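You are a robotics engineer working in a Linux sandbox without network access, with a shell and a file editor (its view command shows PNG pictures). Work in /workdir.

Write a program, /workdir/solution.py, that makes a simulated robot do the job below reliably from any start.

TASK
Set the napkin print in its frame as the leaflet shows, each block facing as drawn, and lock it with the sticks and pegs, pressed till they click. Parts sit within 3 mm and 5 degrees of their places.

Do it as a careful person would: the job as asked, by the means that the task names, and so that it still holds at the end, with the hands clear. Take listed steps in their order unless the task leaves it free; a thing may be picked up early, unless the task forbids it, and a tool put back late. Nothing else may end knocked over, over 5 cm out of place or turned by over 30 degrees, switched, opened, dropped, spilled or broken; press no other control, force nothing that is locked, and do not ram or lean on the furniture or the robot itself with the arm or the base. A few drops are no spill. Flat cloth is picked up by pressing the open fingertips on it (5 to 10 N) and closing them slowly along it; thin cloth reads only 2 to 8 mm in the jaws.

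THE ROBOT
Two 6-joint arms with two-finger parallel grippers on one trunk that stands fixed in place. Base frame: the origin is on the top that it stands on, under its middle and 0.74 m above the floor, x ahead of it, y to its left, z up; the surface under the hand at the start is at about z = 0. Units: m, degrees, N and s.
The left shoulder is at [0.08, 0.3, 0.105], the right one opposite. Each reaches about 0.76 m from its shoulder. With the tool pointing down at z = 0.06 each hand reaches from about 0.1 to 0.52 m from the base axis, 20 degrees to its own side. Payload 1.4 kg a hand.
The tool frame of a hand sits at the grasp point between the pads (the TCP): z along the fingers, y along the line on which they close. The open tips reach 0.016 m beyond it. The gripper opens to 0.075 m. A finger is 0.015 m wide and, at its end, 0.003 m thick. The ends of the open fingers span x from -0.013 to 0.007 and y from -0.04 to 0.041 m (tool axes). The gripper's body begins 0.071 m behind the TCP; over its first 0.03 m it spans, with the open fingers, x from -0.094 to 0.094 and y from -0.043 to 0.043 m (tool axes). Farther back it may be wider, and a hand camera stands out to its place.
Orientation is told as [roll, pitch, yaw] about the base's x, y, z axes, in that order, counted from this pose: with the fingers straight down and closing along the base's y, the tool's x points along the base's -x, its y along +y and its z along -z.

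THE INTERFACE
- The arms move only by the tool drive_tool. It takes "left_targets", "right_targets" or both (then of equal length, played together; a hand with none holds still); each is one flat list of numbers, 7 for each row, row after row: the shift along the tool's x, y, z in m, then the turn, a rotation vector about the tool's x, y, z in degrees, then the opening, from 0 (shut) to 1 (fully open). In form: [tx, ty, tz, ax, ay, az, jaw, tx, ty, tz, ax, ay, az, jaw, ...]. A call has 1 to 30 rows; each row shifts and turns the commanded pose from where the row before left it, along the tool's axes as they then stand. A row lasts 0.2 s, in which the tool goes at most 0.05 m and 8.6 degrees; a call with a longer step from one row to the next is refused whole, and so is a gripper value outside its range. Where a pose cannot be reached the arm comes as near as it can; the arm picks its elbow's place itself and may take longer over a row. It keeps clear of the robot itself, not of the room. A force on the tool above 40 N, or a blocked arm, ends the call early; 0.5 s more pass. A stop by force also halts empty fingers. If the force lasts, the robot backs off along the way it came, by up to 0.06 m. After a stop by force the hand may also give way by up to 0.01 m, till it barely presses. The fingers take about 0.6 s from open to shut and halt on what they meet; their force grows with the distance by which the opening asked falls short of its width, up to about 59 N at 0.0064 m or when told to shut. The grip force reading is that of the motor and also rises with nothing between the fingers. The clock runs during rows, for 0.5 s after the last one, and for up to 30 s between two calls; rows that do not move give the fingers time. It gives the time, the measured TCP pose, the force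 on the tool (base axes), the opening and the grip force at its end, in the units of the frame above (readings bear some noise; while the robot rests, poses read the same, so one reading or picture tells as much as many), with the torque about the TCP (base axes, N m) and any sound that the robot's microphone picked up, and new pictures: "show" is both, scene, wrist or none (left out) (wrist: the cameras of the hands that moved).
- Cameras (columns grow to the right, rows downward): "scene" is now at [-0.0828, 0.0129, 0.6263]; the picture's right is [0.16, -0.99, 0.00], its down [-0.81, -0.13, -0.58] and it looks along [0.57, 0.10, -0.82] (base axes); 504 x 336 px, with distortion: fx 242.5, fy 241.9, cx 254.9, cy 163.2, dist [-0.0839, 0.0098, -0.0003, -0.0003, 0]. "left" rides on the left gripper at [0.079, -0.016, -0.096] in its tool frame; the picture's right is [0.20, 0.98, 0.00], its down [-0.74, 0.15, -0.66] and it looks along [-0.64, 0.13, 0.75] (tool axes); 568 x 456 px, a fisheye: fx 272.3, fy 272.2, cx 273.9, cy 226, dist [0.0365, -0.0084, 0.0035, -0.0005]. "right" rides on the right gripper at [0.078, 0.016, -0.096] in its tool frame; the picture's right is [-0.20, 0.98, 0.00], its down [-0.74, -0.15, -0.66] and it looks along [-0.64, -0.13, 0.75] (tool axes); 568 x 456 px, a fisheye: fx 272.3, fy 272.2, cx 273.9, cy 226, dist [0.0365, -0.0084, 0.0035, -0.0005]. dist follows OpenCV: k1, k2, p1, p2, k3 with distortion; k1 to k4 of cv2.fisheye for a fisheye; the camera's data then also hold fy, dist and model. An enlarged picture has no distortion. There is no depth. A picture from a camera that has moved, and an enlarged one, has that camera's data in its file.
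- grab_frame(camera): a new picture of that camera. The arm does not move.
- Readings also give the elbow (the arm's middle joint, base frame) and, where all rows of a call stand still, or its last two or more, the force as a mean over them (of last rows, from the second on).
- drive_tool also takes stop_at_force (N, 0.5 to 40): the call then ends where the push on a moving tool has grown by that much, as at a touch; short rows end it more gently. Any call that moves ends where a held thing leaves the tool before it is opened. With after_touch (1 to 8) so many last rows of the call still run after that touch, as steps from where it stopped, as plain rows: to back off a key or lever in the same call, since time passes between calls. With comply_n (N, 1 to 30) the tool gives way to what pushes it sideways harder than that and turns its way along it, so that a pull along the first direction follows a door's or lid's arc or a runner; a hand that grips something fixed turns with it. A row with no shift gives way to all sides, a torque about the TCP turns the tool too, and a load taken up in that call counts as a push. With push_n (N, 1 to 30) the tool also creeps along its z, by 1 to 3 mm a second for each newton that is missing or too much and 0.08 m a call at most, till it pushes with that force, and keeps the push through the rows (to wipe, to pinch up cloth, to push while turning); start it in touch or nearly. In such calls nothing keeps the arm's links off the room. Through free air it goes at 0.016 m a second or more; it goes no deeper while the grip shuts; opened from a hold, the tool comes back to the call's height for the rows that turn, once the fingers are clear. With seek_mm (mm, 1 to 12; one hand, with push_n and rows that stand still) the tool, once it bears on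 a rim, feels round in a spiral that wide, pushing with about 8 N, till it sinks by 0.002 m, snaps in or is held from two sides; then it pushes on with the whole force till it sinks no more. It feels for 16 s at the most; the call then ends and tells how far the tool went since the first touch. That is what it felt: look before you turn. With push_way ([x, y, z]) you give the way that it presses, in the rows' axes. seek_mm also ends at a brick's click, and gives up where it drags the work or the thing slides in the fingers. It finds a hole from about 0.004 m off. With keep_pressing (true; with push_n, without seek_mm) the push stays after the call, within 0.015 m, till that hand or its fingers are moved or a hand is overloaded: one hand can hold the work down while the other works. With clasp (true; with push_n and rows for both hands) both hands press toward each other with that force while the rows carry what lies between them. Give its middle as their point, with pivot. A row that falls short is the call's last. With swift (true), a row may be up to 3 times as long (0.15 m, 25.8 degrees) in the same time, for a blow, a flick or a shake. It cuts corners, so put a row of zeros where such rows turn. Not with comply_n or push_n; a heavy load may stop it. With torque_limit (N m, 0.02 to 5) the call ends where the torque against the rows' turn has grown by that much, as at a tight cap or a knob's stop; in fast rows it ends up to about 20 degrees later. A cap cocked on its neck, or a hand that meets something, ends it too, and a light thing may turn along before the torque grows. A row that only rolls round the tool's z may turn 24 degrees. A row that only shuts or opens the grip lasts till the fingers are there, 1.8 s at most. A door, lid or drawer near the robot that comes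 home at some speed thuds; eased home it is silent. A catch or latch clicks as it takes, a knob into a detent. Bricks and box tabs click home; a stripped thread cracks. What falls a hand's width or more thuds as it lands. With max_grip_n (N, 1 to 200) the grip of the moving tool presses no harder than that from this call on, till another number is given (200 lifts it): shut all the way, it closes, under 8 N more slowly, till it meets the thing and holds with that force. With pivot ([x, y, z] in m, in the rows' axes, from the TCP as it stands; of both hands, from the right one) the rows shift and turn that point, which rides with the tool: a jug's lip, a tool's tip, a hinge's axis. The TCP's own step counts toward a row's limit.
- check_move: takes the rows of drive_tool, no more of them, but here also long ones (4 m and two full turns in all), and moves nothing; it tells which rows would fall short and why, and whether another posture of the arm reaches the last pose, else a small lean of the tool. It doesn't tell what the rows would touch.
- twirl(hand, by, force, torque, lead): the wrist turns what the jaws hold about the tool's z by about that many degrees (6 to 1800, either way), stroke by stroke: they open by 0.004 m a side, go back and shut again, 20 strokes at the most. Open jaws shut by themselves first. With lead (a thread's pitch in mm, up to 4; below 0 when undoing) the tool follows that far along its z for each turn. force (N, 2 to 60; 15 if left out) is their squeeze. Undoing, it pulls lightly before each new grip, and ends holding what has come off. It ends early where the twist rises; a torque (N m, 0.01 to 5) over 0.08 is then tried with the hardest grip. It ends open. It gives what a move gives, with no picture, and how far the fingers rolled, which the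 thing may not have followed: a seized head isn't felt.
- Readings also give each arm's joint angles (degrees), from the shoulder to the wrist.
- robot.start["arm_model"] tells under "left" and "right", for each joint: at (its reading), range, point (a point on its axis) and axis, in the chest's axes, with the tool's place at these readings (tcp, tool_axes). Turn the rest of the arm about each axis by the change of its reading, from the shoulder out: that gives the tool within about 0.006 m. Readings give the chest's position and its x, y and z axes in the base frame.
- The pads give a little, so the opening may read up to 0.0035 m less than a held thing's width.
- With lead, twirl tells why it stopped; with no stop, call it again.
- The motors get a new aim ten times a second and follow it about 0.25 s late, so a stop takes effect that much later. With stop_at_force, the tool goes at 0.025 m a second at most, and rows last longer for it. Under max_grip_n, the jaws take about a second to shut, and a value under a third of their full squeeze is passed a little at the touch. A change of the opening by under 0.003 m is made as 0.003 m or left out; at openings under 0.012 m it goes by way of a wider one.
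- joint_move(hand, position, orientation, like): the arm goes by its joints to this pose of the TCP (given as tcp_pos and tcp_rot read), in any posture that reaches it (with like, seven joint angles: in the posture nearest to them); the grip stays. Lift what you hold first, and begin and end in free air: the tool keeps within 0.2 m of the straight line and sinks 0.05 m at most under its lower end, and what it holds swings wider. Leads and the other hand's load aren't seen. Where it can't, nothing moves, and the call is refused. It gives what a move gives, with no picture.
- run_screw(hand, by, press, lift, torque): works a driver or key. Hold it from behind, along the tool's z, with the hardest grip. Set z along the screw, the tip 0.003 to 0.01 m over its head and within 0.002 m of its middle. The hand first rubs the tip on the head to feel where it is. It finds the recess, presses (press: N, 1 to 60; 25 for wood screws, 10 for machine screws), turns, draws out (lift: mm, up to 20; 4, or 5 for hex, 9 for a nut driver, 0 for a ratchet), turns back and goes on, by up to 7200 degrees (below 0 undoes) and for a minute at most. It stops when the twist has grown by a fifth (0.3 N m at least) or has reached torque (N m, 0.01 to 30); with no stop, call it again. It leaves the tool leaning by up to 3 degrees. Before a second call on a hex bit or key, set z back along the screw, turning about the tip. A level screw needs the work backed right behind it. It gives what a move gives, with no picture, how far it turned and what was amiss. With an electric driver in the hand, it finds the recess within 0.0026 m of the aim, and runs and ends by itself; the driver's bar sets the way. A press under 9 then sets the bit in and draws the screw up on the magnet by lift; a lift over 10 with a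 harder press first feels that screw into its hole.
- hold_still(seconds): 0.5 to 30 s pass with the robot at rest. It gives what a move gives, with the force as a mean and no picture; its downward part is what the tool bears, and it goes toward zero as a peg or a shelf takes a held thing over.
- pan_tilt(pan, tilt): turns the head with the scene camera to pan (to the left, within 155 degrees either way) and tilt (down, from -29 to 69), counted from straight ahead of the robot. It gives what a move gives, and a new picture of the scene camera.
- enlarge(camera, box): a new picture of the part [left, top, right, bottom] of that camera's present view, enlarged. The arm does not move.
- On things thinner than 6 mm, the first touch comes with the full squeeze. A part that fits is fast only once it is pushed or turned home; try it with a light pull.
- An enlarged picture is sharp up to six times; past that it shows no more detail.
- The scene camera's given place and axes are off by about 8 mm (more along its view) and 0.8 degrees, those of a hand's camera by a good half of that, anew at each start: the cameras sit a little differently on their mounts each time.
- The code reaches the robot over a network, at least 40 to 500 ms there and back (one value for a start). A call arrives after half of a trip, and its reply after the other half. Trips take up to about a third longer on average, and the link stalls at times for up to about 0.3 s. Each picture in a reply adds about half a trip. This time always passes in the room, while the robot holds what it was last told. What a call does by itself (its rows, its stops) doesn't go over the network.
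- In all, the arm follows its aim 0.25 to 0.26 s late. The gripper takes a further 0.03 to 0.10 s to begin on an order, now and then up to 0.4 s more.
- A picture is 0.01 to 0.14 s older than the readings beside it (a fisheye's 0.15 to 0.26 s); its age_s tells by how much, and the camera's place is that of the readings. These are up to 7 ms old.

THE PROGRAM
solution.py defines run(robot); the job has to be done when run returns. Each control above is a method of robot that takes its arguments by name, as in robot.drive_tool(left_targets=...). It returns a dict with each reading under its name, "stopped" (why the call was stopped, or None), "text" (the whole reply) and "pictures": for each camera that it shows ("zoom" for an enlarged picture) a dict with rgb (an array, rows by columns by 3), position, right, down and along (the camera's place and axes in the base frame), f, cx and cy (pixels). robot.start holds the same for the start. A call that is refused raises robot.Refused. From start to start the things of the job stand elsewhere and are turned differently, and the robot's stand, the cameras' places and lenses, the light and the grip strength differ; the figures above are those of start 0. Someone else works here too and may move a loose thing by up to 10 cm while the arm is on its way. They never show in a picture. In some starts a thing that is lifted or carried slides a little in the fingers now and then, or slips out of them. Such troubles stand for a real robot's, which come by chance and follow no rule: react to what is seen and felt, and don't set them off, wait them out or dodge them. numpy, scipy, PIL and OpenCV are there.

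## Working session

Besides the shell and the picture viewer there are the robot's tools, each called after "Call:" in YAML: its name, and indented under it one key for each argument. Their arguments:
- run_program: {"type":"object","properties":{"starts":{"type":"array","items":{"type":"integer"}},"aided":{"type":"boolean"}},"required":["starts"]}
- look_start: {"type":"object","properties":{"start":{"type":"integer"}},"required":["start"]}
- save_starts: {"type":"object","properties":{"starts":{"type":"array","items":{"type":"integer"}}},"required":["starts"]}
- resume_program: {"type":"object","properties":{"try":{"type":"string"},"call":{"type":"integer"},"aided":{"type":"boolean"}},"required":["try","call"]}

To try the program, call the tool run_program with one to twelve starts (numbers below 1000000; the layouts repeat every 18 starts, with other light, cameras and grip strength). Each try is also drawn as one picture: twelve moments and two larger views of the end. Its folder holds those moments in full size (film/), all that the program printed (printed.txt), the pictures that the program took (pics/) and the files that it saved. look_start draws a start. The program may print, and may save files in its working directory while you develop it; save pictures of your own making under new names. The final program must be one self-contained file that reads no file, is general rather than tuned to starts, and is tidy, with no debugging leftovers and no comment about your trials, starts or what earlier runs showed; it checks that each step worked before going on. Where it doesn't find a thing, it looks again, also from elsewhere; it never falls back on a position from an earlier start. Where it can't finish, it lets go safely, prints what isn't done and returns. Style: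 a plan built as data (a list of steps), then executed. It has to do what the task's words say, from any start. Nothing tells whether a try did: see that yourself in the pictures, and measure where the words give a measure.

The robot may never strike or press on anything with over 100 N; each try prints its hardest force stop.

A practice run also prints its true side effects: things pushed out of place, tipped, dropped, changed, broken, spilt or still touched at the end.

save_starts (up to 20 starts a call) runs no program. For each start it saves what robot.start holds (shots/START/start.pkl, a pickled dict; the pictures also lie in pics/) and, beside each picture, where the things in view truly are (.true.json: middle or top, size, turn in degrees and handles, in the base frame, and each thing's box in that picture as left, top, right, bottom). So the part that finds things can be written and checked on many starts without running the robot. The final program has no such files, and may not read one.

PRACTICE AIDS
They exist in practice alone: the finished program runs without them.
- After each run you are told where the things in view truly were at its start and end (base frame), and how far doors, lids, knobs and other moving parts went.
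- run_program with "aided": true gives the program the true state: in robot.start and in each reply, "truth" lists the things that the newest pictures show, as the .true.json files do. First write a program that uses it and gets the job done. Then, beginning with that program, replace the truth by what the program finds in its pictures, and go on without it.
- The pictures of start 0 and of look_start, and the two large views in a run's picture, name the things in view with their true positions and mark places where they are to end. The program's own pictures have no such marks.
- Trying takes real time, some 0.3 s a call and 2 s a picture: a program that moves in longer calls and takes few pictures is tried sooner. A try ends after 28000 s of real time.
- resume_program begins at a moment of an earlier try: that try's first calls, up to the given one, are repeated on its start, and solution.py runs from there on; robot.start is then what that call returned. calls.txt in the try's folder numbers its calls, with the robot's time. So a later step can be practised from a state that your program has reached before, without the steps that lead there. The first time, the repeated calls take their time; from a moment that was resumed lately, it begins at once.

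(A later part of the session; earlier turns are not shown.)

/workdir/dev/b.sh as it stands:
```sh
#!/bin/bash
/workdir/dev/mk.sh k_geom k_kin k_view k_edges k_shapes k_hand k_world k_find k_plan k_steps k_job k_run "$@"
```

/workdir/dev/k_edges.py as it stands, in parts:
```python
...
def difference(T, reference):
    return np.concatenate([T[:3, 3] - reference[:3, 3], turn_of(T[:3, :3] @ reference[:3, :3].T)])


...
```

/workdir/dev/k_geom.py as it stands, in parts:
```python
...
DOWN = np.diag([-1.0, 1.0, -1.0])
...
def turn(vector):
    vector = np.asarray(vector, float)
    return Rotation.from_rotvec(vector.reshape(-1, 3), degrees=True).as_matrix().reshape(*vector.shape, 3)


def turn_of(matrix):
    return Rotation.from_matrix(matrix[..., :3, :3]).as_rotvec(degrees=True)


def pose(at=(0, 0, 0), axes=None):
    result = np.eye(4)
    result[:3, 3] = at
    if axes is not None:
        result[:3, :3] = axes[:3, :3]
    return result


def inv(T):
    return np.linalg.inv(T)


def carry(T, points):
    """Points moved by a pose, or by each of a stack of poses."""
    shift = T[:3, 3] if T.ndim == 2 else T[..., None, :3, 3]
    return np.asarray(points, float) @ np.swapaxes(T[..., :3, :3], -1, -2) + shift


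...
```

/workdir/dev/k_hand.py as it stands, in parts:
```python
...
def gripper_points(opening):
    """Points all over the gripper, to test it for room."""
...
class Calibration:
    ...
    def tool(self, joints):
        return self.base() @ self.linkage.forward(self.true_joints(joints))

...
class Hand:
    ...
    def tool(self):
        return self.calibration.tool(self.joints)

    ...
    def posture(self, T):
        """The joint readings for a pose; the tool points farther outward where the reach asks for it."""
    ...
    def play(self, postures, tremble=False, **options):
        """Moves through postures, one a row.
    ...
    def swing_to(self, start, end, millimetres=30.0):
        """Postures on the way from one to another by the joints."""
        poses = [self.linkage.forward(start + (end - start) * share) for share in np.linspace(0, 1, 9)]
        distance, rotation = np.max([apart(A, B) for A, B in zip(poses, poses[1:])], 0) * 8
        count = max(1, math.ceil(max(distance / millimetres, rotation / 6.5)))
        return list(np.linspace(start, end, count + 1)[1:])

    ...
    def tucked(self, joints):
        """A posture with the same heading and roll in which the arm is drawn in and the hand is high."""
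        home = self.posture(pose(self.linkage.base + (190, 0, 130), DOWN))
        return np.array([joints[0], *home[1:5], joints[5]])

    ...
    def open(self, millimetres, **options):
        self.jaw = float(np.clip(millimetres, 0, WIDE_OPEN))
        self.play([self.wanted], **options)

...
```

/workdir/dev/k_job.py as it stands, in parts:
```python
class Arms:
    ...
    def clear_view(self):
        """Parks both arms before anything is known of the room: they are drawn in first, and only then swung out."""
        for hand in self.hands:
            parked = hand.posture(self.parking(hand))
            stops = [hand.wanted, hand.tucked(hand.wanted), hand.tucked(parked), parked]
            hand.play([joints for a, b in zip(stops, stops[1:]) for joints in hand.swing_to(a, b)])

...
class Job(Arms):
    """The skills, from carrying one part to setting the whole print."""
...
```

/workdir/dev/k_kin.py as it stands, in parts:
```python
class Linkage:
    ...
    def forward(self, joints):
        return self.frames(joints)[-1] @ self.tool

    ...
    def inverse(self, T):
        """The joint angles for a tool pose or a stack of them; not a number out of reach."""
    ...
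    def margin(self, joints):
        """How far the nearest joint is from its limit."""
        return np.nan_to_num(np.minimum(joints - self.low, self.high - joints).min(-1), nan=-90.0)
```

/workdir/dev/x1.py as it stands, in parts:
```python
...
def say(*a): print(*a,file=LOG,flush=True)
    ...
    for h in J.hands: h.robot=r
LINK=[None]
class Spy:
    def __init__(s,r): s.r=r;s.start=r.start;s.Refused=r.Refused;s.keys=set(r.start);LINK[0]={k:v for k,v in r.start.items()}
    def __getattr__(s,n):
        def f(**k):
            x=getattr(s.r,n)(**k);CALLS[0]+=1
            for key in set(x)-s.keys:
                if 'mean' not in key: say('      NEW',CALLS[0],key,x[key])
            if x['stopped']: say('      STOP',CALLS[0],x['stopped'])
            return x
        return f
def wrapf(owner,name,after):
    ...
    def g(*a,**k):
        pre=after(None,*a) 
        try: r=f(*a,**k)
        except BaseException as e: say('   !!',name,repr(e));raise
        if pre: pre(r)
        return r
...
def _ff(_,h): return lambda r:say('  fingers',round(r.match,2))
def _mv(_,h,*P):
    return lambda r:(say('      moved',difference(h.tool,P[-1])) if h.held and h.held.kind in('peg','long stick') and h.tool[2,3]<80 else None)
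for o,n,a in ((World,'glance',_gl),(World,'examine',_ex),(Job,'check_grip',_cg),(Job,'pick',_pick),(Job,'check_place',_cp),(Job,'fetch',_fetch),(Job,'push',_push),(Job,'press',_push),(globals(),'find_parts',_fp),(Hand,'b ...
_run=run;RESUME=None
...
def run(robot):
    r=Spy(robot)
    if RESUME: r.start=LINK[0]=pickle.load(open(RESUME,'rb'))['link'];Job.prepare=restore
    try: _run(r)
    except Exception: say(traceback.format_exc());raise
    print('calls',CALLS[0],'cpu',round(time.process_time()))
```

```bash
cd /workdir/dev; cat k_view.py k_edges.py k_find.py
```

```text
class View:
    """One picture with its lens; `pose` is the camera's place as the robot reads it."""

    def __init__(self, picture):
        axes = np.array([picture["right"], picture["down"], picture["along"]], float).T
        self.pose = pose(np.array(picture["position"]) * 1000, Rotation.from_matrix(axes).as_matrix())
        self.focal = np.array([picture["f"], picture.get("fy", picture["f"])], float)
        self.centre = np.array([picture["cx"], picture["cy"]], float) - 0.5
        self.lens, self.dist = picture.get("model"), np.array(picture.get("dist", np.zeros(5)), float)
        self.rgb = np.asarray(picture["rgb"])
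        self.size = np.array(self.rgb.shape[1::-1])
        self.log = np.log(cv2.GaussianBlur(self.rgb.astype(np.float32), (0, 0), 0.7) + 10)
        self.valid = np.ones(self.rgb.shape[:2], np.uint8)
        if self.lens == "fisheye":
            rows, columns = np.indices(self.valid.shape)
            self.valid[np.hypot(columns - self.centre[0], rows - self.centre[1]) > 1.03 * self.focal[0]] = 0

    def pixels(self, points):
        """Where points given in the camera's axes show."""
        k, flat, depth = self.dist, points[..., :2], points[..., 2:]
        if self.lens == "fisheye":
            radius = np.linalg.norm(flat, axis=-1, keepdims=True) + 1e-9
            t = np.arctan2(radius, depth)
            q = flat / radius * t * (1 + t ** 2 * (k[0] + t ** 2 * (k[1] + t ** 2 * (k[2] + t ** 2 * k[3]))))
        else:
            q = flat / np.maximum(depth, 1.0)
            r2 = np.minimum((q * q).sum(-1, keepdims=True), 3.0)
            q = q * (1 + k[0] * r2 + k[1] * r2 ** 2)
        return q * self.focal + self.centre

    def rays(self, pixels):
        k, q = self.dist, (np.asarray(pixels, float) - self.centre) / self.focal
        seen = radius = np.linalg.norm(q, axis=-1, keepdims=True) + 1e-9
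        terms = k[:4] if self.lens == "fisheye" else [k[0], k[1], 0, 0]
        for _ in range(8):
            radius = seen / (1 + sum(term * radius ** (2 * i + 2) for i, term in enumerate(terms)))
        t = radius if self.lens == "fisheye" else np.arctan(radius)
        return np.concatenate([q / seen * np.sin(t), np.cos(t)], -1)

    def inside(self, pixels, border=3):
        within = np.all((pixels >= border) & (pixels <= self.size - 1 - border), -1)
        index = np.clip(np.rint(pixels), 0, self.size - 1).astype(int)
        return within & (self.valid[index[..., 1], index[..., 0]] > 0)

    def sample(self, pixels, image):
        grid = pixels.reshape(len(pixels), -1, 2).astype(np.float32)
        values = cv2.remap(image, grid[..., 0], grid[..., 1], cv2.INTER_LINEAR, borderMode=cv2.BORDER_REPLICATE)
        return values.reshape(pixels.shape[:-1] + image.shape[2:])


def disc(radius):
    return cv2.getStructuringElement(cv2.MORPH_ELLIPSE, (2 * radius + 1, 2 * radius + 1))


def grown(mask, pixels):
    return cv2.dilate(mask.astype(np.uint8), disc(pixels)) > 0


class Solid:
    """A convex body."""

    def __init__(self, corners):
        hull = ConvexHull(corners)
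        self.corners = np.asarray(corners, float)[hull.vertices]
        self.planes = np.unique(hull.equations.round(6), axis=0)
        self.middle = self.corners.mean(0)
        self.radius = np.linalg.norm(self.corners - self.middle, axis=1).max()

    def moved(self, T):
        result = copy.copy(self)
        result.corners, result.middle, result.planes = carry(T, self.corners), carry(T, self.middle), self.planes @ inv(T)
        return result

    def distance(self, points):
        return (points @ self.planes[:, :3].T + self.planes[:, 3]).max(-1)

    def hides(self, eye, points, grow):
        start = self.planes[:, :3] @ eye + self.planes[:, 3] - grow
        slope = (points - eye) @ self.planes[:, :3].T
        cross = -start / np.where(np.abs(slope) < 1e-9, 1e-9, slope)
        enter = np.where(slope < 0, cross, 0).max(-1)
        leave = np.where(slope >= 0, cross, 1).min(-1)
        return enter < leave


def box(low, high):
    return Solid(list(itertools.product(*zip(low, high))))


def clearance(points, solids, far=12.0):
    """How near each set of points comes to any of the solids, up to `far`."""
    result, flat = np.full(len(points), far), points.reshape(-1, 3)
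    owner = np.repeat(np.arange(len(points)), points.shape[1])
    order = np.argsort(flat[:, 2])
    flat, owner = flat[order], owner[order]
    least, most = flat.min(0), flat.max(0)
    for solid in solids:
        low, high = solid.corners.min(0) - far, solid.corners.max(0) + far
        if np.all(low < most) and np.all(high > least):
            below = flat[:np.searchsorted(flat[:, 2], high[2])]
            near = np.flatnonzero(np.all((below > low) & (below < high), 1))
            np.minimum.at(result, owner[near], solid.distance(flat[near]))
    return result


ANY = (0.0, 0.0, 0.0)
BRIGHTER = (1.0, 1.0, 1.0)
DARKER = (-1.0, -1.0, -1.0)


def edge(start, end, side, facing=(), contrast=ANY, weight=1.0, spacing=3.0, inset=0.5):
    """Samples along a straight edge, one row each.

    The edge shows when every direction in `facing` points at the camera. `contrast` is how the
    colour changes when crossing it toward `side`.
    """
    start, end = np.array(start, float), np.array(end, float)
    count = max(1, round(np.linalg.norm(end - start) / spacing))
    points = start + np.outer((np.arange(count) + inset) / (count - 1 + 2 * inset), end - start)
    facing = np.ravel([*facing, ANY, ANY][:2])
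    rest = np.concatenate([unit(end - start), unit(side), facing, unit(contrast), [weight]])
    return np.column_stack([points, np.tile(rest, (count, 1))])


POINT, ALONG, SIDE, FACE_A, FACE_B, CONTRAST = (slice(i, i + 3) for i in range(0, 18, 3))
WEIGHT = 18


def box_edges(low, high, weight=1.0, spacing=3.0, outward=ANY):
    rows, limits = [], np.array([low, high], float)
    for axis in range(3):
        a, b = (axis + 1) % 3, (axis + 2) % 3
        for i, j in itertools.product((0, 1), repeat=2):
            ends = limits.copy()
            ends[:, a], ends[:, b] = limits[i, a], limits[j, b]
            first, second = np.eye(3)[a] * (2 * i - 1), np.eye(3)[b] * (2 * j - 1)
            for facing, side, contrast, share in (((first, second), first - second, ANY, 0.5),
                                                  ((first, -second), second, outward, 1), ((-first, second), first, outward, 1)):
                rows.append(edge(*ends, side, facing, contrast, weight * share, spacing, 1.0))
    return np.vstack(rows)


@dataclass
class Sighting:
    """A shape's pose in a camera's axes, with how well its edges matched."""
    pose: np.ndarray
    match: float = 0.0
    count: int = 0
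    shown: float = 0.0
    information: np.ndarray = None

    @property
    def evidence(self):
        return (self.match - 0.4) * self.count


def facing_edges(shape, T):
    """The edge samples of a shape at T that it does not itself hide from the camera."""
    eye = inv(T)[:3, 3]
    rows = shape.edges(eye)
    sight = eye - rows[:, POINT]
    rows = rows[((sight * rows[:, FACE_A]).sum(1) >= 0) & ((sight * rows[:, FACE_B]).sum(1) >= 0)]
    for solid in shape.solids if len(shape.solids) > 1 else ():
        rows = rows[~solid.hides(eye, rows[:, POINT], -0.4)]
    return rows


def visible_edges(view, shape, T, screens):
    """The edge samples of a shape at T that the camera can see, and what share of them that is."""
    rows = facing_edges(shape, T)
    total = max(len(rows), 1)
    rows = rows[view.inside(view.pixels(carry(T, rows[:, POINT])))]
    points = carry(T, rows[:, POINT])
    for solid, grow in screens:
        shown = ~solid.hides(np.zeros(3), points, grow)
        rows, points = rows[shown], points[shown]
    return rows, len(rows) / total


def project_edges(view, rows, T):
    points = carry(T, rows[:, POINT])
    at = view.pixels(points)
    along = unit(view.pixels(points + 0.2 * rows[:, ALONG] @ T[:3, :3].T) - at)
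    normal = along[:, ::-1] * [1, -1]
    side = view.pixels(points + 0.2 * rows[:, SIDE] @ T[:3, :3].T) - at
    return at, along, normal * np.where((normal * side).sum(1, keepdims=True) < 0, -1, 1)


def edge_response(rows, gradient):
    contrast = rows[:, CONTRAST].reshape(len(rows), *[1] * (gradient.ndim - 2), 3)
    return np.where(np.any(contrast, -1), (gradient * contrast).sum(-1), np.linalg.norm(gradient, axis=-1))


def find_edges(view, image, rows, T, reach):
    """For each sample, the offsets and strengths of the four best edges across it in the picture."""
    at, along, normal = project_edges(view, rows, T)
    steps = np.arange(-reach - 2, reach + 3)
    grid = (at[:, None, None] + steps[:, None, None] * normal[:, None, None]
            + np.array([-1.2, 0, 1.2])[:, None] * along[:, None, None])
    profile = view.sample(grid, image).mean(2)
    response = edge_response(rows, (profile[:, 2:] - profile[:, :-2]) / 2)
    before, peak, after = response[:, :-2], response[:, 1:-1], response[:, 2:]
    strength = np.where((peak > before) & (peak >= after), peak, 0)
    offset = steps[2:-2] + np.clip((before - after) / (2 * (before - 2 * peak + after) - 1e-9), -0.5, 0.5)
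    best = np.argsort(-strength, 1)[:, :4]
    strength, offset = np.take_along_axis(strength, best, 1), np.take_along_axis(offset, best, 1)
    return at, normal, offset, np.clip((strength - 0.012) / 0.07, 0, 1) * (0.6 + 0.4 * strength / (strength[:, :1] + 1e-6))


def nudged(T, step):
    return pose(T[:3, 3] + step[:3], turn(step[3:]) @ T[:3, :3])


def difference(T, reference):
    return np.concatenate([T[:3, 3] - reference[:3, 3], turn_of(T[:3, :3] @ reference[:3, :3].T)])


def edge_slopes(view, points, origin, normal):
    """How far each sample moves across its edge, in pixels, per millimetre and degree of the pose."""
    at = view.pixels(points)
    shift = np.stack([((view.pixels(points + 0.05 * axis) - at) * normal).sum(1) / 0.05 for axis in np.eye(3)], 1)
    return np.column_stack([shift, np.radians(np.cross(points - origin, shift))])


def fit(view, shape, T, prior, screens=(), reaches=(10, 5, 3), anchor=None):
    """Moves a shape from T (camera axes) onto its edges; `prior` is the information that holds it at `anchor`."""
    anchor, image = T if anchor is None else anchor, shape.image(view, np.linalg.norm(T[:3, 3]))
    for reach in reaches:
        rows, shown = visible_edges(view, shape, T, screens)
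        if len(rows) < 8:
            return Sighting(T, information=prior)
        at, normal, offsets, strengths = find_edges(view, image, rows, T, reach)
        slopes = edge_slopes(view, carry(T, rows[:, POINT]), T[:3, 3], normal)
        index, start, step = np.arange(len(rows)), T, np.zeros(6)
        away = difference(start, anchor)
        for scale in np.geomspace(0.6 * reach, max(0.7, 0.2 * reach), 6):
            errors = offsets - (slopes @ step)[:, None]
            merits = strengths / (1 + (errors / scale) ** 2) ** 2
            best = merits.argmax(1)
            weights = merits[index, best] * rows[:, WEIGHT] / max(scale, 1.0) ** 2
            information = (slopes * weights[:, None]).T @ slopes
            step = np.linalg.solve(information + prior, slopes.T @ (weights * offsets[index, best]) - prior @ away)
        T = nudged(start, step)
    close = (strengths * np.exp(-((offsets - (slopes @ step)[:, None]) / 1.5) ** 2)).max(1)
    return Sighting(T, float(np.average(close, weights=rows[:, WEIGHT])), len(rows), shown, information)


def spread(millimetres, degrees, axes=np.eye(3)):
    """The information matrix for given uncertainties along and about the columns of `axes`."""
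    result = np.zeros((6, 6))
    result[:3, :3] = axes @ np.diag(np.ones(3) / np.square(millimetres)) @ axes.T
    result[3:, 3:] = axes @ np.diag(np.ones(3) / np.square(degrees)) @ axes.T
    return result


def slide_to_edges(view, shape, T, screens=(), reach=40, spins=(-4, -2, 0, 2, 4), sizes=(0.96, 1, 1.04)):
    """A coarse search: the camera turn and range that lay most of a shape's edges on edges of the picture."""
    rows, _ = visible_edges(view, shape, T, screens)
    if len(rows) < 8:
        return T
    rows = rows[::max(1, len(rows) // 160)]
    smooth = cv2.GaussianBlur(shape.image(view, np.linalg.norm(T[:3, 3])), (0, 0), 1.3)
    gradients = np.dstack([cv2.Sobel(smooth, cv2.CV_32F, *way) / 8 for way in ((1, 0), (0, 1))]) * view.valid[..., None]
    sight = unit(carry(T, rows[:, POINT]).mean(0))
    middle = view.pixels(sight * 100)
    shifts = np.array(list(itertools.product(np.arange(-reach, reach + 1, 3), repeat=2)), float)
    turns = turn(np.degrees(np.cross(sight, view.rays(middle + shifts))))
    best = (-1, T)
    for spin, size in itertools.product(spins, sizes):
        trial = shifted(turned(T, sight * spin, sight * 0), sight * (size - 1) * np.linalg.norm(T[:3, 3]))
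        normal = project_edges(view, rows, trial)[2]
        at = view.pixels(np.einsum("sij,nj->nsi", turns, carry(trial, rows[:, POINT])))
        index = np.clip(np.rint(at), 0, view.size - 1).astype(int)
        found = gradients[index[..., 1], index[..., 0]]
        across = found[..., :3] * normal[:, None, :1] + found[..., 3:] * normal[:, None, 1:]
        score = rows[:, WEIGHT] @ np.clip(edge_response(rows, across), 0, 0.07)
        if score.max() > best[0]:
            best = (score.max(), pose(axes=turns[score.argmax()]) @ trial)
    return best[1]




def mosaic(tiles):
    """Joins enlarged pictures taken from one camera pose into a single view."""
    views = [View(tile) for tile in tiles]
    focal = np.mean([view.focal for view in views])
    corners = np.vstack([(np.array([(0, 0), view.size]) - view.centre) * focal / view.focal for view in views])
    centre, size = -corners.min(0), np.ptp(corners, axis=0).astype(int)
    total, weights = np.zeros((*size[::-1], 3), np.float32), np.full(size[::-1], 1e-6, np.float32)
    for view in views:
        scale = focal / view.focal
        warp = np.column_stack([np.diag(scale), centre - scale * view.centre])
        weight = np.outer(*[np.minimum(np.arange(count), np.arange(count)[::-1]).clip(0, 12) for count in view.size[::-1]])
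        weight = cv2.warpAffine(weight.astype(np.float32), warp, size)
        total += cv2.warpAffine(view.rgb, warp, size, flags=cv2.INTER_CUBIC, borderMode=cv2.BORDER_REPLICATE) * weight[..., None]
        weights += weight
    joined = View({**tiles[0], "rgb": (total / weights[..., None]).astype(np.uint8), "f": focal, "fy": focal,
                   "cx": centre[0] + 0.5, "cy": centre[1] + 0.5})
    joined.valid = cv2.erode((weights > 1).astype(np.uint8), np.ones((7, 7)))
    return joined


class Search:
    """Looks all over a picture for shapes that lie on the tops."""

    WAYS = 16

    def __init__(self, glance):
        self.view, self.camera = glance.view, glance.camera
        self.window = 24 if self.view.lens == "fisheye" else 48
        self.gradients = self.slopes(self.view.log)
        self.any_edge = np.maximum(*(self.responses(self.gradients, unit(contrast)) for contrast in (BRIGHTER, (1, 0, -1))))
        self.any_edge = np.maximum(self.any_edge, np.roll(self.any_edge, self.WAYS // 2, 0))
        self.floor = self.at_height(np.stack(np.indices(self.view.valid.shape)[::-1], -1), 0)

    def at_height(self, pixels, height):
        """The points at a height that show at given pixels."""
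        rays = self.view.rays(pixels) @ self.camera[:3, :3].T
        return self.camera[:3, 3] + rays * ((height - self.camera[2, 3]) / np.minimum(rays[..., 2:], -0.05))

    def slopes(self, image):
        smooth = cv2.GaussianBlur(image, (0, 0), 1.1)
        return [cv2.Sobel(smooth, cv2.CV_32F, *way) / 8 * self.view.valid[..., None] for way in ((1, 0), (0, 1))]

    def responses(self, gradients, contrast):
        """How much like an edge with this contrast each pixel is, for each way across it."""
        right, down = (np.pad(gradient @ np.float32(contrast), self.window) for gradient in gradients)
        ways = [(math.cos(a), math.sin(a)) for a in np.arange(self.WAYS) * 2 * math.pi / self.WAYS]
        return np.array([np.clip((c * right + s * down - 0.5 * np.abs(c * down - s * right) - 0.004) * 5000, 0, 255).astype(np.uint8)
                         for c, s in ways])

    def windows(self, where):
        """The top left corners of squares that together cover the marked pixels."""
        left, size = where.copy(), self.window
        while left.any():
            row, column = np.unravel_index(left.argmax(), left.shape)
            start = max(column - size + 1, 0)
            column = start + left[row:row + size, start:column + 1].any(0).argmax()
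            left[row:row + size, column:column + size] = False
            yield row, column

    def score_map(self, shape, T, layers):
        """How well a shape at T, in the camera's axes, lies on edges when it is slid over a window."""
        rows = facing_edges(shape, T)
        total, rows = rows[:, WEIGHT].sum(), rows[::1 + len(rows) // 120]
        at, _, normal = project_edges(self.view, rows, T)
        way = np.rint(np.arctan2(normal[:, 1], normal[:, 0]) / 2 / math.pi * self.WAYS).astype(int) % self.WAYS
        x, y = np.clip(np.rint(at).astype(int) + self.window // 2, 0, self.view.size + self.window).T
        shares = np.float32(rows[:, WEIGHT] / rows[:, WEIGHT].sum() / 255)
        return (np.tensordot(shares, layers[rows[:, CONTRAST].any(1).astype(int), way, y, x], 1) - 0.2) * math.sqrt(total)

    def peaks(self, shape, groups, where, count):
        """Likely poses of a shape: those of each group that fit best when slid over the pixels in `where`."""
        if not where.any():
            return []
        contrasts, size, back = shape.edges(500 * X)[:, CONTRAST], self.window, inv(self.camera)
        gradients = self.slopes(shape.image(self.view, np.linalg.norm(self.floor[where].mean(0) - self.camera[:3, 3])))
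        layers = np.array([self.any_edge, self.responses(gradients, contrasts[np.abs(contrasts).sum(1).argmax()])])
        layers, found = np.lib.stride_tricks.sliding_window_view(layers, (size, size), (2, 3)), []
        for (row, column), poses in itertools.product(self.windows(where), groups):
            place, inside = self.at_height((column + size // 2, row + size // 2), poses[0][2, 3]), where[row:row + size, column:column + size]
            maps = np.array([self.score_map(shape, back @ pose(place, T), layers) for T in poses])[:, :len(inside), :inside.shape[1]]
            scores = maps.max(0) * inside
            for y, x in np.argwhere((scores == cv2.dilate(scores, np.ones((15, 15)))) & (scores > 0)):
                T = poses[maps[:, y, x].argmax()]
                found.append((scores[y, x], pose(self.at_height((column + x, row + y), T[2, 3]), T)))
        kept = []
        for _, T in sorted(found, key=lambda peak: -peak[0]):
            if len(kept) < count and sum(np.linalg.norm(T[:2, 3] - other[:2, 3]) < 15 for other in kept) < 4:
                kept.append(T)
        return kept

    def colours(self, board):
        """Which pixels have which colour, judged against the felt."""
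        felt = np.all(np.abs(carry(inv(board), self.floor)[..., :2]) < BOARD_HALF, -1) & (self.view.valid > 0)
        red, green, blue = np.moveaxis(self.view.log - np.median(self.view.log[felt], 0), -1, 0)
        warm, yellow = red - green, green - blue
        return {"red": warm > 0.46, "blue": yellow < -0.2, "green": (warm < -0.12) & (yellow > 0.15),
                "gold": ~grown(~grown(yellow > 0.58, 3), 3),
                "brown": (np.abs(warm - 0.33) < 0.12) & (green < -0.15) & (np.abs(yellow - 0.3) < 0.17),
                "wood": (np.abs(warm - 0.18) < 0.12) & (np.abs(yellow - 0.33) < 0.2) & (green > -0.7)}

    def cornered(self):
        """The pixels around which edges run in more than one way."""
        xx, xy, yy = (cv2.GaussianBlur((a * b).sum(-1), (0, 0), 6) for a, b in itertools.combinations_with_replacement(self.gradients, 2))
        return xx + yy - np.hypot(xx - yy, 2 * xy) > 2e-4

    def covered_by(self, solids):
        mask = np.zeros_like(self.view.valid)
        for solid in solids:
            cv2.fillConvexPoly(mask, cv2.convexHull(np.int32(self.view.pixels(carry(inv(self.camera), solid.corners)))), 1)
        return mask > 0


def find_board(view):
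    """The board's pose in a scene camera's axes, or None."""
    search, back = Search(Glance(view, view.pose)), inv(view.pose)
    where = np.all(np.abs(search.floor[..., :2] - (290, 0)) < (110, 220), -1)
    both, prior = Group([(BOARD, inv(FRAME_ON_BOARD)), (FRAME, np.eye(4))]), spread((50, 50, 15), (1, 1, 3), back[:3, :3])
    best = Sighting(None, 0.5)
    groups = [[pose((BOARD_TOP + off) * Z, turn(yaw * Z)) for yaw in range(-14, 15, 2)] for off in (-28, -14, 0, 14, 28)]
    for T in search.peaks(FRAME, groups, where, 3):
        start = fit(view, FRAME, back @ T, prior, (), (6, 3)).pose
        best = max(best, *(fit(view, both, start, prior, (), (reach, 5, 3)) for reach in (5, 8, 12)), key=lambda found: found.match)
    return None if best.pose is None else best.pose @ inv(FRAME_ON_BOARD)


def board_on_table(camera, seen):
    """The pose of the board as a camera has seen it, with the camera's own errors taken out: it lies level on the table."""
    board = camera @ seen
    board = turned(board, swing(board[:3, 2], Z), camera[:3, 3])
    return shifted(board, -board[2, 3] / camera[2, 2] * camera[:3, 2])


def find_leaflet(world, search):
    """The room that the leaflet takes up behind the board."""
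    where = np.all(np.abs(carry(inv(world.board), search.floor)[..., :2] - (210, -30)) < (70, 110), -1)
    poses = [pose(axes=turn(yaw * Z)) for yaw in np.arange(-20, 20, 0.8)]
    return LEAFLET.solids[0].moved((search.peaks(LEAFLET, [poses], where, 1) or [world.board @ pose(170 * X)])[0])


@functools.cache
def lying_poses(kind):
    """The ways in which a part may lie about at the felt's height, in groups that differ only in their heading."""
    shape = SHAPES[kind]
    yaws = turn(np.outer(np.arange(0, 360, min(10, 200 / shape.half[0])), Z))
    if kind == "peg":
        return [[pose(17 * Z, R) for R in yaws @ turn(lean * Y)] for lean in (64, 80, 100)] + [[pose(32 * Z, R) for R in (np.eye(3), DOWN)]]
    if "stick" in kind:
        sloping = [[pose(15 * Z, R) for R in yaws @ turn(800 / shape.half[0] / 1.7 * Y) @ face_up(face)] for face in (Z, Y)]
        return sloping + [[pose((BOARD_TOP + shape.half @ face) * Z, R) for R in yaws[:len(yaws) // 2 + 1] @ face_up(face)] for face in (Z, Y)]
    faces = [face for face in (Z, Y, -Y, X, -X, -Z) if abs(shape.half @ face) < 30]
    groups = [[pose((BOARD_TOP + abs(shape.half @ face)) * Z, R) for R in yaws @ face_up(face)] for face in faces]
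    return groups + [[turned(T, 27 * axis) for T in groups[0]] for axis in (X, -X, Y, -Y) if kind == "corner"]


def find_parts(world, glance, search):
    """Adds to the world those of its missing parts that a picture shows: first by their colours, then by bare wood."""
    colours, view = search.colours(world.board), glance.view
    free = world.within_bounds(search.floor) & (view.valid > 0) & ~search.covered_by(world.part_solids())

    def painted(part, bare):
        points, colour = (part.shape.skin * 0.7, "wood") if bare else (part.shape.paint, part.shape.colour)
        return view.sample(view.pixels(carry(inv(glance.camera) @ part.pose, points)), np.float32(colours[colour] & free)).mean()

    for bare in (False, True):
        candidates = []
        for kind, count in world.missing().items():
            shape, groups = SHAPES[kind], lying_poses(kind)
            if not bare:
                where = grown(~grown(~colours[shape.colour], 1) & free, 16 if isinstance(shape, Block) else 3)
            elif isinstance(shape, Block):
                groups = [poses for poses in groups if poses[0][2, 2] < -0.9 or shape.half[1] > 20 and poses[0][2, 1] > 0.9]
                where = colours["wood"] & search.cornered() & ~search.covered_by(world.tops[2:3])
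            else:
                continue
            for T in search.peaks(shape, groups, where & free, 6 + 6 * count):
                part = Part(kind, T)
                found = world.size_up(glance, part, T)
                part.pose = found.pose
                if found.match > SEEN:
                    candidates.append((found.evidence, part))
        for _, part in sorted(candidates, key=lambda candidate: -candidate[0]):
            if part.kind in world.missing() and painted(part, bare) > 0.42:
                world.parts.append(part)
                world.orient(glance, part)
                free &= ~grown(search.covered_by(part.solids()), 2)
```

```bash
cd /workdir; grep -v NEW runs/013_start146/log.txt | cut -c1-170 | grep -v glance | head -150; grep NEW runs/013_start146/log.txt | awk '{print $3}' | sort | uniq -c
```

```text
SURVEY 11 missing {} placed 0 v001
  fingers 0.88
  fingers 0.89
FETCH far left corner call 45 t 104.4 cpu 21
  pick corner left cost 2.4 at [248.1 399.4  20.6] lean 0 0 tip 20.6 to [49.5 73.5 21.5] final
    examine corner 0.8 [-0.7 -0.3 -0.   0.  -0.   2.1]  v002
    examine corner 0.81 [ 0.1 -0.1 -0.  -0.  -0.  -1.1]  v003
    grip 0.86 [-0.7  0.2  0.1  0.1  0.6  0.1] w 22.9 v004
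    grip 0.87 [-0.2  0.1  0.3  0.1  0.3  0.1] w 22.9 v005
    examine corner 0.84 [-0.9  0.1 -0.  -0.  -0.   0.2]  v006
    misfit far left corner [-0.7 -0.3 -0.   0.3]
FETCH far border call 69 t 159.2 cpu 23
  pick long border left cost 2.4 at [313.5 286.4  20.6] lean 0 0 tip 20.6 to [49.5 13.5 21.5] final
    examine long border 0.87 [-0.2 -0.7  0.1 -0.  -0.1  0.1]  v007
    examine long border 0.88 [-0.  -0.2  0.1 -0.  -0.  -0. ]  v008
    grip 0.86 [-0.3  0.  -0.8  0.1 -0.1  0.4] w 22.7 v009
    grip 0.83 [-0.3  0.1  0.2  0.  -0.5 -0.1] w 22.7 v010
    examine long border 0.85 [ 0.7  0.6  0.  -0.  -0.   0.2]  v011
    misfit far border [0.4 0.6 0.  0.3]
FETCH far right corner call 90 t 200.1 cpu 24
  pick corner left cost 2.4 at [335.7 208.3  20.6] lean 0 0 tip 20.6 to [ 49.5 -46.5  21.5] final
    examine corner 0.86 [-0.1  0.4  0.   0.   0.  -1.2]  v012
    examine corner 0.85 [-0.  -0.2 -0.  -0.  -0.   0.4]  v013
    grip 0.89 [ 0.6  0.1 -0.5  0.2  1.7  0. ] w 22.7 v014
   !! fetch Trouble('something is in the way of the left hand')
SURVEY 118 missing {} placed 2 v015
FETCH far right corner call 118 t 251.8 cpu 34
  pick corner left cost 2.4 at [174.  143.6  11.6] lean 0 0 tip 11.6 to [ 49.5 -46.5  21.5] final
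    examine corner 0.74 [  2.8   1.6   3.9   9.5 -24.3   1.5]  v016
FETCH far right corner call 121 t 272.5 cpu 36
  pick corner left cost 2.4 at [334.9 208.2  24.4] lean 0 0 tip 24.4 to [ 49.5 -46.5  21.5] final
    examine corner 0.01 [0. 0. 0. 0. 0. 0.]  v017
   !! pick Trouble('the corner is not where it was')
   !! fetch Trouble('the corner is not where it was')
SURVEY 134 missing {} placed 2 v018
FETCH far right corner call 134 t 288.3 cpu 45
  pick corner left cost 2.4 at [343.3 292.4  20.6] lean 0 0 tip 20.6 to [ 49.5 -46.5  21.5] final
    examine corner 0.84 [ 0.  -0.1  0.   0.   0.  -0.8]  v019
    examine corner 0.84 [-0.1 -0.1 -0.  -0.  -0.   0.9]  v020
    grip 0.89 [ 0.2  0.1  1.1  0.2 -0.3 -0. ] w 22.7 v021
    grip 0.75 [-0.1 -0.  -0.6  0.2 -1.4  0. ] w 22.7 v022
    examine corner 0.77 [ 0.1 -0.2 -0.1 -0.3 -1.6 -0.1]  v023
    misfit far right corner [-0.5  0.4 -0.1  1.6]
FETCH left border call 157 t 345.6 cpu 46
  pick short border left cost 2.6 at [ 282.  -131.1   20.6] lean 0 0 tip 20.6 to [13.1 73.5 21.5] final
    examine short border 0.84 [-0.4 -0.1 -0.  -0.   0.   1.1]  v024
    examine short border 0.84 [ 0.1  0.1 -0.  -0.   0.  -0.1]  v025
    grip 0.88 [ 0.   0.  -2.2  0.2 -0.2 -0.2] w 22.9 v026
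    grip 0.84 [ 0.3  0.  -0.5 -0.1 -0.   0.1] w 22.9 v027
    examine short border 0.86 [-0.6  0.3 -0.   0.  -0.   0.3]  v028
    misfit left border [-0.4 -0.2 -0.   0.4]
FETCH flower call 179 t 390.2 cpu 48
  pick flower right cost 5.1 at [ 434.9 -162.    20.6] lean 0 0 tip 16.1 to [ -40.  -150.    11.6] stage
    examine flower 0.92 [-0.   0.9  0.2  0.1 -0.   0. ]  v029
    examine flower 0.92 [-0.1  0.2  0.1  0.  -0.   0. ]  v030
    grip 0.91 [ 1.  -0.1 -1.1  0.   0.6  0.1] w 47.2 v031
    examine flower 0.92 [ 0.8  0.4  0.3 -0.  -0.   0.3]  v032
FETCH flower call 199 t 434.3 cpu 49
  pick flower left cost 3.1 at [256.8 -99.   20.9] lean 0 0 tip 16.4 to [ 5.1 13.5 21.5] final
    examine flower 0.95 [-0.2  0.4 -0.1  0.   0.  -0.1]  v033
    examine flower 0.95 [ 0.2 -0.   0.   0.   0.   0.1]  v034
   !! pick Trouble('something is in the way of the left hand')
   !! fetch Trouble('something is in the way of the left hand')
SURVEY 222 missing {} placed 4 v035
FETCH flower call 222 t 476.9 cpu 57
  pick flower left cost 3.1 at [256.8 -98.6  20.8] lean 0 0 tip 16.3 to [ 5.1 13.5 21.5] final
    examine flower 0.95 [-0.2  0.  -0.   0.  -0.  -0.1]  v036
    examine flower 0.95 [ 0.1  0.1 -0.  -0.  -0.   0. ]  v037
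   !! pick Trouble('something is in the way of the left hand')
   !! fetch Trouble('something is in the way of the left hand')
SURVEY 243 missing {} placed 4 v038
FETCH flower call 243 t 519.7 cpu 66
  pick flower left cost 3.1 at [256.7 -98.5  20.8] lean 0 0 tip 16.3 to [ 5.1 13.5 21.5] final
    examine flower 0.95 [-0.1 -0.1  0.   0.   0.  -0. ]  v039
    examine flower 0.95 [ 0.1 -0.  -0.   0.   0.   0.1]  v040
    grip 0.91 [ 0.3  0.  -0.5 -0.3  0.2  0.2] w 47.0 v041
    grip 0.91 [-0.1  0.1  0.  -0.3 -0.3  0.1] w 47.0 v042
    examine flower 0.92 [ 0.6  0.4  0.2 -0.  -0.   0.1]  v043
    misfit flower [-8.3  0.8  0.2  0.2]
PUSH flower (np.int64(0),) call 267
   !! push Trouble('something is in the way of the left hand')
SURVEY 283 missing {} placed 5 v044
PUSH flower (np.int64(0),) call 283
      bear [2. 0. 0.] tip off [ 2.2  0.4 -0.2] force [-2.1 -0.5 -0.2] 
    examine flower 0.9 [ 0.4 -0.6 -0.1 -0.   0.  -0. ]  v045
    misfit flower [0.4 0.2 0.1 0. ]
FETCH right border call 294 t 638.9 cpu 75
  pick short border right cost 3.2 at [ 335.8 -114.9   20.6] lean 0 0 tip 16.1 to [ 13.1 -54.5  21.5] final
    examine short border 0.85 [ 0.6  0.8  0.   0.  -0.  -0.5]  v046
    examine short border 0.81 [-0.4 -0.2 -0.   0.   0.  -0. ]  v047
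    grip 0.83 [ 0.1 -0.1 -1.3 -0.5  0.3  0.3] w 22.9 v048
    grip 0.81 [-0.1 -0.1  0.1 -0.1 -0.2 -0.1] w 22.9 v049
    examine short border 0.83 [-0.5 -1.9 -0.  -0.  -0.  -0.1]  v050
    misfit right border [-0.1 -8.7 -0.   0.2]
PUSH right border (np.int64(1),) call 318
      bear [-0.  2.  0.] tip off [1.8 2.  1.7] force [ 0.5 -2.6 -0.1] 
    examine short border 0.87 [-0.2  0.6 -0.   0.  -0.  -0.1]  v051
    misfit right border [-0.4  0.6 -0.1  0.1]
FETCH near left corner call 328 t 712.7 cpu 77
  pick corner right cost 3.2 at [176.9 145.2  15.5] lean 29 15 tip 17.2 to [-22.6  73.5  21.5] final
    examine corner 0.66 [ 0.2  0.6 -0.5 -0.3  2.4 -0.6]  v052
    examine corner 0.71 [-0.1  0.5 -0.2  0.7 -0.6 -1. ]  v053
    grip 0.8 [ 0.7 -0.1 -0.4 -0.3 -1.7 -0. ] w 22.7 v054
    grip 0.76 [-0.2  0.  -0.6 -0.3 -0.3 -0. ] w 22.7 v055
    examine corner 0.89 [ 2.8 -0.2  0.  -0.   0.   0. ]  v056
    misfit near left corner [0.8 0.6 0.  0.4]
FETCH near border call 350 t 761.8 cpu 80
  pick long border left cost 3.1 at [405.3 234.5  20.6] lean 0 0 tip 16.1 to [-30.6  13.5  21.5] final
    examine long border 0.9 [-0.1 -0.6  0.1 -0.  -0.1 -0.1]  v057
    examine long border 0.9 [-0.2  0.2  0.1 -0.   0.   0.1]  v058
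      STOP 362 stopped in row 4 (left hand): the held thing left the tool; the commanded pose is now the measured one
   !! fetch Trouble('the left arm was stopped: stopped in row 4 (left hand): the held thing left the tool; the commanded pose is now the measured one')
SURVEY 373 missing {} placed 7 v059
FETCH near border call 373 t 806.3 cpu 90
  pick long border left cost 3.1 at [405.1 234.   20.9] lean 0 0 tip 16.4 to [-30.6  13.5  21.5] final
    examine long border 0.9 [ 2.1  1.  -0.1  0.   0.   1.9]  v060
    examine long border 0.9 [-0.2  0.2  0.1 -0.  -0.   0. ]  v061
    grip 0.89 [-0.3 -0.2 -0.7  0.2  0.3  0.3] w 23.0 v062
    grip 0.88 [-0.2  0.1  0.1 -0.1 -0.4  0. ] w 23.0 v063
    examine long border 0.88 [-0.6  0.7  0.1 -0.1 -0.   0.3]  v064
    misfit near border [-8.3 -1.2  0.1  0.4]
PUSH near border (np.int64(0),) call 393
      bear [2. 0. 0.] tip off [ 2.1  0.6 -0.7] force [-3.6  1.8 -0.5] 
    examine long border 0.9 [ 0.5  0.2 -0.1 -0.  -0.  -0.1]  v065
    misfit near border [ 0.5 -0.9  0.   0.2]
FETCH near right corner call 403 t 876.5 cpu 91
  pick corner left cost 7.1 at [171.  256.5  11.8] lean 30 40 tip 7.9 to [140.   30.   14.9] stage
      STOP 404 stopped in row 15 (left hand): the arm was blocked (arm near the robot's body); the commanded pose is now the measured one
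   !! pick Trouble("the left arm was stopped: stopped in row 15 (left hand): the arm was blocked (arm near the robot's body); the commanded pose is now the measured one")
   !! fetch Trouble("the left arm was stopped: stopped in row 15 (left hand): the arm was blocked (arm near the robot's body); the commanded pose is now the measured one"
SURVEY 415 missing {} placed 8 v066
FETCH near right corner call 415 t 890.4 cpu 101
  pick corner left cost 7.1 at [171.  256.5  11.8] lean 30 40 tip 7.9 to [140.   30.   14.9] stage
    examine corner 0.83 [ 0.6 -0.4 -0.2 -3.2 -2.3 -0.2]  v067
   !! pick Trouble('something is in the way of the left hand')
   !! fetch Trouble('something is in the way of the left hand')
SURVEY 432 missing {} placed 8 v068
FETCH near right corner call 432 t 923.5 cpu 111
  pick corner left cost 7.2 at [171.5 256.1  11.6] lean 31 40 tip 7.7 to [140.   30.   14.9] stage
      STOP 433 stopped in row 30 (left hand): the arm was blocked (arm near the robot's body); the commanded pose is now the measured one
   !! pick Trouble("the left arm was stopped: stopped in row 30 (left hand): the arm was blocked (arm near the robot's body); the commanded pose is now the measured one")
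   !! fetch Trouble("the left arm was stopped: stopped in row 30 (left hand): the arm was blocked (arm near the robot's body); the commanded pose is now the measured one"
SURVEY 444 missing {} placed 8 v069
FETCH near right corner call 444 t 948.8 cpu 121
  pick corner left cost 7.2 at [171.5 256.1  11.6] lean 31 40 tip 7.7 to [140.   30.   14.9] stage
    examine corner 0.82 [-0.3  1.4  0.2  3.2  2.4 -0.1]  v070
   !! pick Trouble('something is in the way of the left hand')
   !! fetch Trouble('something is in the way of the left hand')
SURVEY 461 missing {} placed 8 v071
FETCH near right corner call 461 t 978.8 cpu 130
      2 2.46
     16 3.40
     16 3.41
     16 3.43
     16 3.44
     32 3.77
     32 3.79
    285 left
     72 right
      3 stopped
     71 stops
     84 taken
```

```bash
cd /workdir; grep NEW runs/013_start146/log.txt | cut -c1-200 | awk '{k=$3" "$4" "$5" "$6; if(!(k in s)){s[k]=1;print}}' | head -20; ls runs/013_start146 | grep -v '^[vs][0-9]'; sed -n 199,214p runs/013_start146/calls.txt | cut -c1-420
```

```text
      NEW 1 left joints allow a turn about the tool's z of [120.0, -120.0]
      NEW 2 right joints allow a turn about the tool's z of [120.0, -120.0]
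      NEW 4 3.44 times; it has an f, cx and cy of its own 
      NEW 5 3.41 times; it has an f, cx and cy of its own 
      NEW 6 3.79 times; it has an f, cx and cy of its own 
      NEW 7 3.77 times; it has an f, cx and cy of its own 
      NEW 10 3.43 times; it has an f, cx and cy of its own 
      NEW 11 3.40 times; it has an f, cx and cy of its own 
      NEW 14 taken 
      NEW 15 2.46 times; it has an f, cx and cy of its own 
      NEW 362 stopped in row 4 (left hand) the held thing left the tool; the commanded pose is now the measured one
      NEW 404 stopped in row 15 (left hand) the arm was blocked (arm near the robot's body); the commanded pose is now the measured one
      NEW 404 stops so far 1
      NEW 417 left hand out of reach, approached as far as the arm can row 7 (row 7: the arm would meet the robot's body; short by 0.006 m and 6.0 degrees)
      NEW 433 stopped in row 30 (left hand) the arm was blocked (arm near the robot's body); the commanded pose is now the measured one
      NEW 433 stops so far 2
calls.txt
film
film.png
log.txt
pics
printed.txt
solution.py
199 434.4 s grab_frame
200 441.2 s drive_tool
201 442.4 s drive_tool
202 449.4 s drive_tool
203 451.7 s drive_tool
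204 451.8 s grab_frame
205 454.9 s drive_tool
206 457.4 s drive_tool
207 459.8 s drive_tool
208 459.8 s grab_frame
209 462.8 s drive_tool
210 465.2 s drive_tool
211 467.5 s drive_tool
212 474.1 s drive_tool
213 476.9 s drive_tool
214 478.0 s pan_tilt
```

```bash
cd /workdir/dev; python - <<'E'
s=open('x1.py').read()
s=s.replace("""                if 'mean' not in key: say('      NEW',CALLS[0],key,x[key])""","""                if not any(w in key for w in ('mean','joints allow',' times; ','taken','stopped in row','stops so far')): say('      NEW',CALLS[0],key,str(x[key])[:150])""")
s=s.replace("""for o,n,a in ((World,'glance',_gl)""","""def _pl(_,h,P,tremble=False):
    P=list(P);w=P[-1] if P else h.wanted
    return lambda r:(say('        tremble',CALLS[0],np.array2string(h.joints-w,precision=2),difference(h.tool,h.calibration.tool(w))[:3],'q',w.round()) if tremble and VERBOSE else None)
VERBOSE=True
for o,n,a in ((Hand,'play',_pl),(World,'glance',_gl)""")
s=s.replace("""        pre=after(None,*a) 
""","""        pre=after(None,*a) 
""")
open('x1.py','w').write(s)
E
cat > r.sh <<'E'
#!/bin/bash
# usage: r.sh [runs/NNN_startK CALL]  -> spy build that resumes there
cd /workdir/dev
if [ -n "$1" ]; then P=$(printf "/workdir/runs/%s/s%04d.pkl" $1 $2); ls $P >/dev/null; sed -i "s#^_run=run;RESUME=.*#_run=run;RESUME='$P'#" x1.py; else sed -i "s#^_run=run;RESUME=.*#_run=run;RESUME=None#" x1.py; fi
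./b.sh x1
E
chmod +x r.sh; ./r.sh 013_start146 199; cat mk.sh; ls ../runs/013_start146/s0*
```

```text
#!/bin/bash
cd /workdir/dev; cat $(for f in "$@"; do echo $f.py; done) > ../solution.py; python -m py_compile ../solution.py && rm -rf ../__pycache__
../runs/013_start146/s0045.pkl
../runs/013_start146/s0069.pkl
../runs/013_start146/s0090.pkl
../runs/013_start146/s0118.pkl
../runs/013_start146/s0121.pkl
../runs/013_start146/s0134.pkl
../runs/013_start146/s0157.pkl
../runs/013_start146/s0179.pkl
../runs/013_start146/s0199.pkl
../runs/013_start146/s0222.pkl
../runs/013_start146/s0243.pkl
../runs/013_start146/s0267.pkl
../runs/013_start146/s0283.pkl
../runs/013_start146/s0294.pkl
../runs/013_start146/s0318.pkl
../runs/013_start146/s0328.pkl
../runs/013_start146/s0350.pkl
../runs/013_start146/s0373.pkl
../runs/013_start146/s0393.pkl
../runs/013_start146/s0403.pkl
../runs/013_start146/s0415.pkl
../runs/013_start146/s0432.pkl
../runs/013_start146/s0444.pkl
../runs/013_start146/s0461.pkl
../runs/013_start146/s0478.pkl
../runs/013_start146/s0495.pkl
../runs/013_start146/s0512.pkl
../runs/013_start146/s0529.pkl
../runs/013_start146/s0546.pkl
```

```bash
cd /workdir/dev; python - <<'E'
s=open('x1.py').read()
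s=s.replace("""            if x['stopped']: say('      STOP',CALLS[0],x['stopped'])
""","""            if x['stopped']: say('      STOP',CALLS[0],x['stopped'])
            if CALLS[0]>=LIMIT: raise Enough
""")
s=s.replace("LINK=[None]\n","LINK=[None]\nLIMIT=9999\nclass Enough(BaseException): pass\n")
s=s.replace("    try: _run(r)\n","    try: _run(r)\n    except Enough: pass\n")
open('x1.py','w').write(s)
E
cat > r.sh <<'E'
#!/bin/bash
# usage: r.sh [NNN_startK CALL [LIMIT]]  -> spy build that resumes there
cd /workdir/dev
if [ -n "$1" ]; then P=$(printf "/workdir/runs/%s/s%04d.pkl" $1 $2); ls $P >/dev/null; sed -i "s#^_run=run;RESUME=.*#_run=run;RESUME='$P'#" x1.py; else sed -i "s#^_run=run;RESUME=.*#_run=run;RESUME=None#" x1.py; fi
sed -i "s#^LIMIT=.*#LIMIT=${3:-9999}#" x1.py
./b.sh x1
E
./r.sh 013_start146 199 213
```

```text
(no output)
```

Call:
resume_program:
  try: "013_start146"
  call: 199

```text
start 146: the program ran to its end; ended at 475 s after 14 calls; force stops 0; side effects: pf flax is still touched; picture: runs/014_start146/film.png
truly, at the start (base frame, m): corner block middle [0.172, 0.145, 0.015], turned 115.0 degrees; corner block middle [0.166, 0.256, 0.012], turned 29.0 degrees; corner block middle [0.243, 0.398, 0.021], turned 7.0 degrees; corner block middle [0.33, 0.207, 0.021], turned -63.0 degrees; long border block middle [0.399, 0.233, 0.021], turned 116.0 degrees; long border block middle [0.308, 0.285, 0.021], turned -54.0 degrees; short border block middle [0.276, -0.131, 0.021], turned -155.0 degrees; short border block middle [0.33, -0.115, 0.021], turned -90.0 degrees; flower block middle [0.428, -0.162, 0.021], turned 73.0 degrees; long locking stick middle [0.494, 0.049, 0.005], turned -94.0 degrees; short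 locking stick middle [0.303, -0.244, 0.018], turned 158.0 degrees; taper peg middle [0.223, -0.191, 0.017], turned -142.0 degrees; taper peg middle [0.346, -0.168, 0.017], turned -160.0 degrees; printing parts board middle [0.325, 0.05, 0.011], turned -90.0 degrees; printing frame middle [0.29, 0.05, 0.019], turned -90.0 degrees; printing leaflet middle [0.629, -0.025, 0.133], turned -84.0 degrees
truly, at the end (base frame, m): corner block middle [0.172, 0.145, 0.015], turned 115.0 degrees; corner block middle [0.166, 0.256, 0.012], turned 29.0 degrees; corner block middle [0.339, 0.123, 0.03], turned -90.0 degrees; long border block middle [0.399, 0.233, 0.021], turned 116.0 degrees; long border block middle [0.339, 0.064, 0.03], turned -90.0 degrees; short border block middle [0.304, 0.123, 0.03], turned 0.0 degrees; short border block middle [0.33, -0.115, 0.021], turned -90.0 degrees; flower block middle [0.295, 0.059, 0.059], turned -90.0 degrees; long locking stick middle [0.494, 0.049, 0.005], turned -94.0 degrees; short locking stick middle [0.303, -0.244, 0.018], turned 158.0 degrees; taper peg middle [0.223, -0.191, 0.017], turned -142.0 degrees; taper peg middle [0.346, -0.168, 0.017], turned -160.0 degrees; printing frame middle [0.29, 0.05, 0.019], turned -90.0 degrees; printing parts board middle [0.325, 0.05, 0.011], turned -90.0 degrees; printing leaflet middle [0.629, -0.025, 0.133], turned -84.0 degrees
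calls 213 cpu 2
```

```bash
cd /workdir; cut -c1-200 runs/014_start146/log.txt; ls runs/014_start146
```

```text
FETCH flower call 199 t 0.0 cpu 1
  pick flower left cost 3.1 at [256.8 -99.   20.9] lean 0 0 tip 16.4 to [ 5.1 13.5 21.5] final
      glance l 204 0.81 [-0.5  0.2  0.2  0.1 -0.2 -0. ]
    examine flower 0.95 [-0.2  0.4 -0.1  0.   0.  -0.2]  v001
      glance l 208 0.77 [-0.7 -0.1 -0.1  0.1 -0.  -0. ]
    examine flower 0.95 [ 0.1  0.   0.  -0.   0.   0. ]  v002
   !! play Enough()
   !! fetch Enough()
calls.txt
film
film.png
log.txt
pics
printed.txt
s0199.pkl
solution.py
v001.jpg
v002.jpg
```

```bash
cd /workdir/dev; python - <<'E'
s=open('x1.py').read()
s=s.replace("pre=after(None,*a) ","pre=after(None,*a,**{n:v for n,v in k.items() if n in ('tremble',)}) ")
s=s.replace("def _mv(_,h,*P):","def _mv(_,h,*P,**k):")
open('x1.py','w').write(s)
E
cat > x2.py <<'E'


import pickle
def run(robot):
    J=Job(robot);J.clear_view();h=J.hands[0]
    home=h.posture(pose(h.linkage.base+(230,-60,130),DOWN))
    h.play(h.swing_to(h.wanted,h.tucked(h.wanted))+h.swing_to(h.tucked(h.wanted),home))
    rng=np.random.default_rng(0);out=[]
    while len(out)<1500:
        if len(out)%3<2: at=h.linkage.base+turn(rng.uniform(-100,100)*Z)@X*rng.uniform(50,230)+rng.uniform(15,110)*Z
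        else: at=np.array([rng.uniform(40,260),rng.uniform(-200,150),rng.uniform(15,110)])
        R=turn(turn(rng.uniform(0,360)*Z)@X*rng.uniform(0,65))@turn(rng.uniform(0,360)*Z)@DOWN
        T=pose(at,R);q=h.linkage.inverse(T)
        if h.linkage.margin(q)<3 or carry(T,gripper_points(40))[:,2].min()<0: continue
        rows=[];a=h.aim
        for share in (0.34,0.67,1):
            b=h.linkage.forward(h.wanted+(q-h.wanted)*share);st=inv(a)@b;a=b;rows+=[*st[:3,3]/1000,*turn_of(st),40/75]
        try: r=robot.check_move(left_targets=[float(v) for v in rows])['text']
        except robot.Refused as e: r='REF '+str(e)
        out.append((q,T,r))
    pickle.dump((out,{k:v for k,v in robot.start.items() if k!='pictures'}),open('cm.pkl','wb'))
E
./mk.sh k_geom k_kin k_view k_edges k_shapes k_hand k_world k_find k_plan k_steps k_job x2
```

```text
(no output)
```

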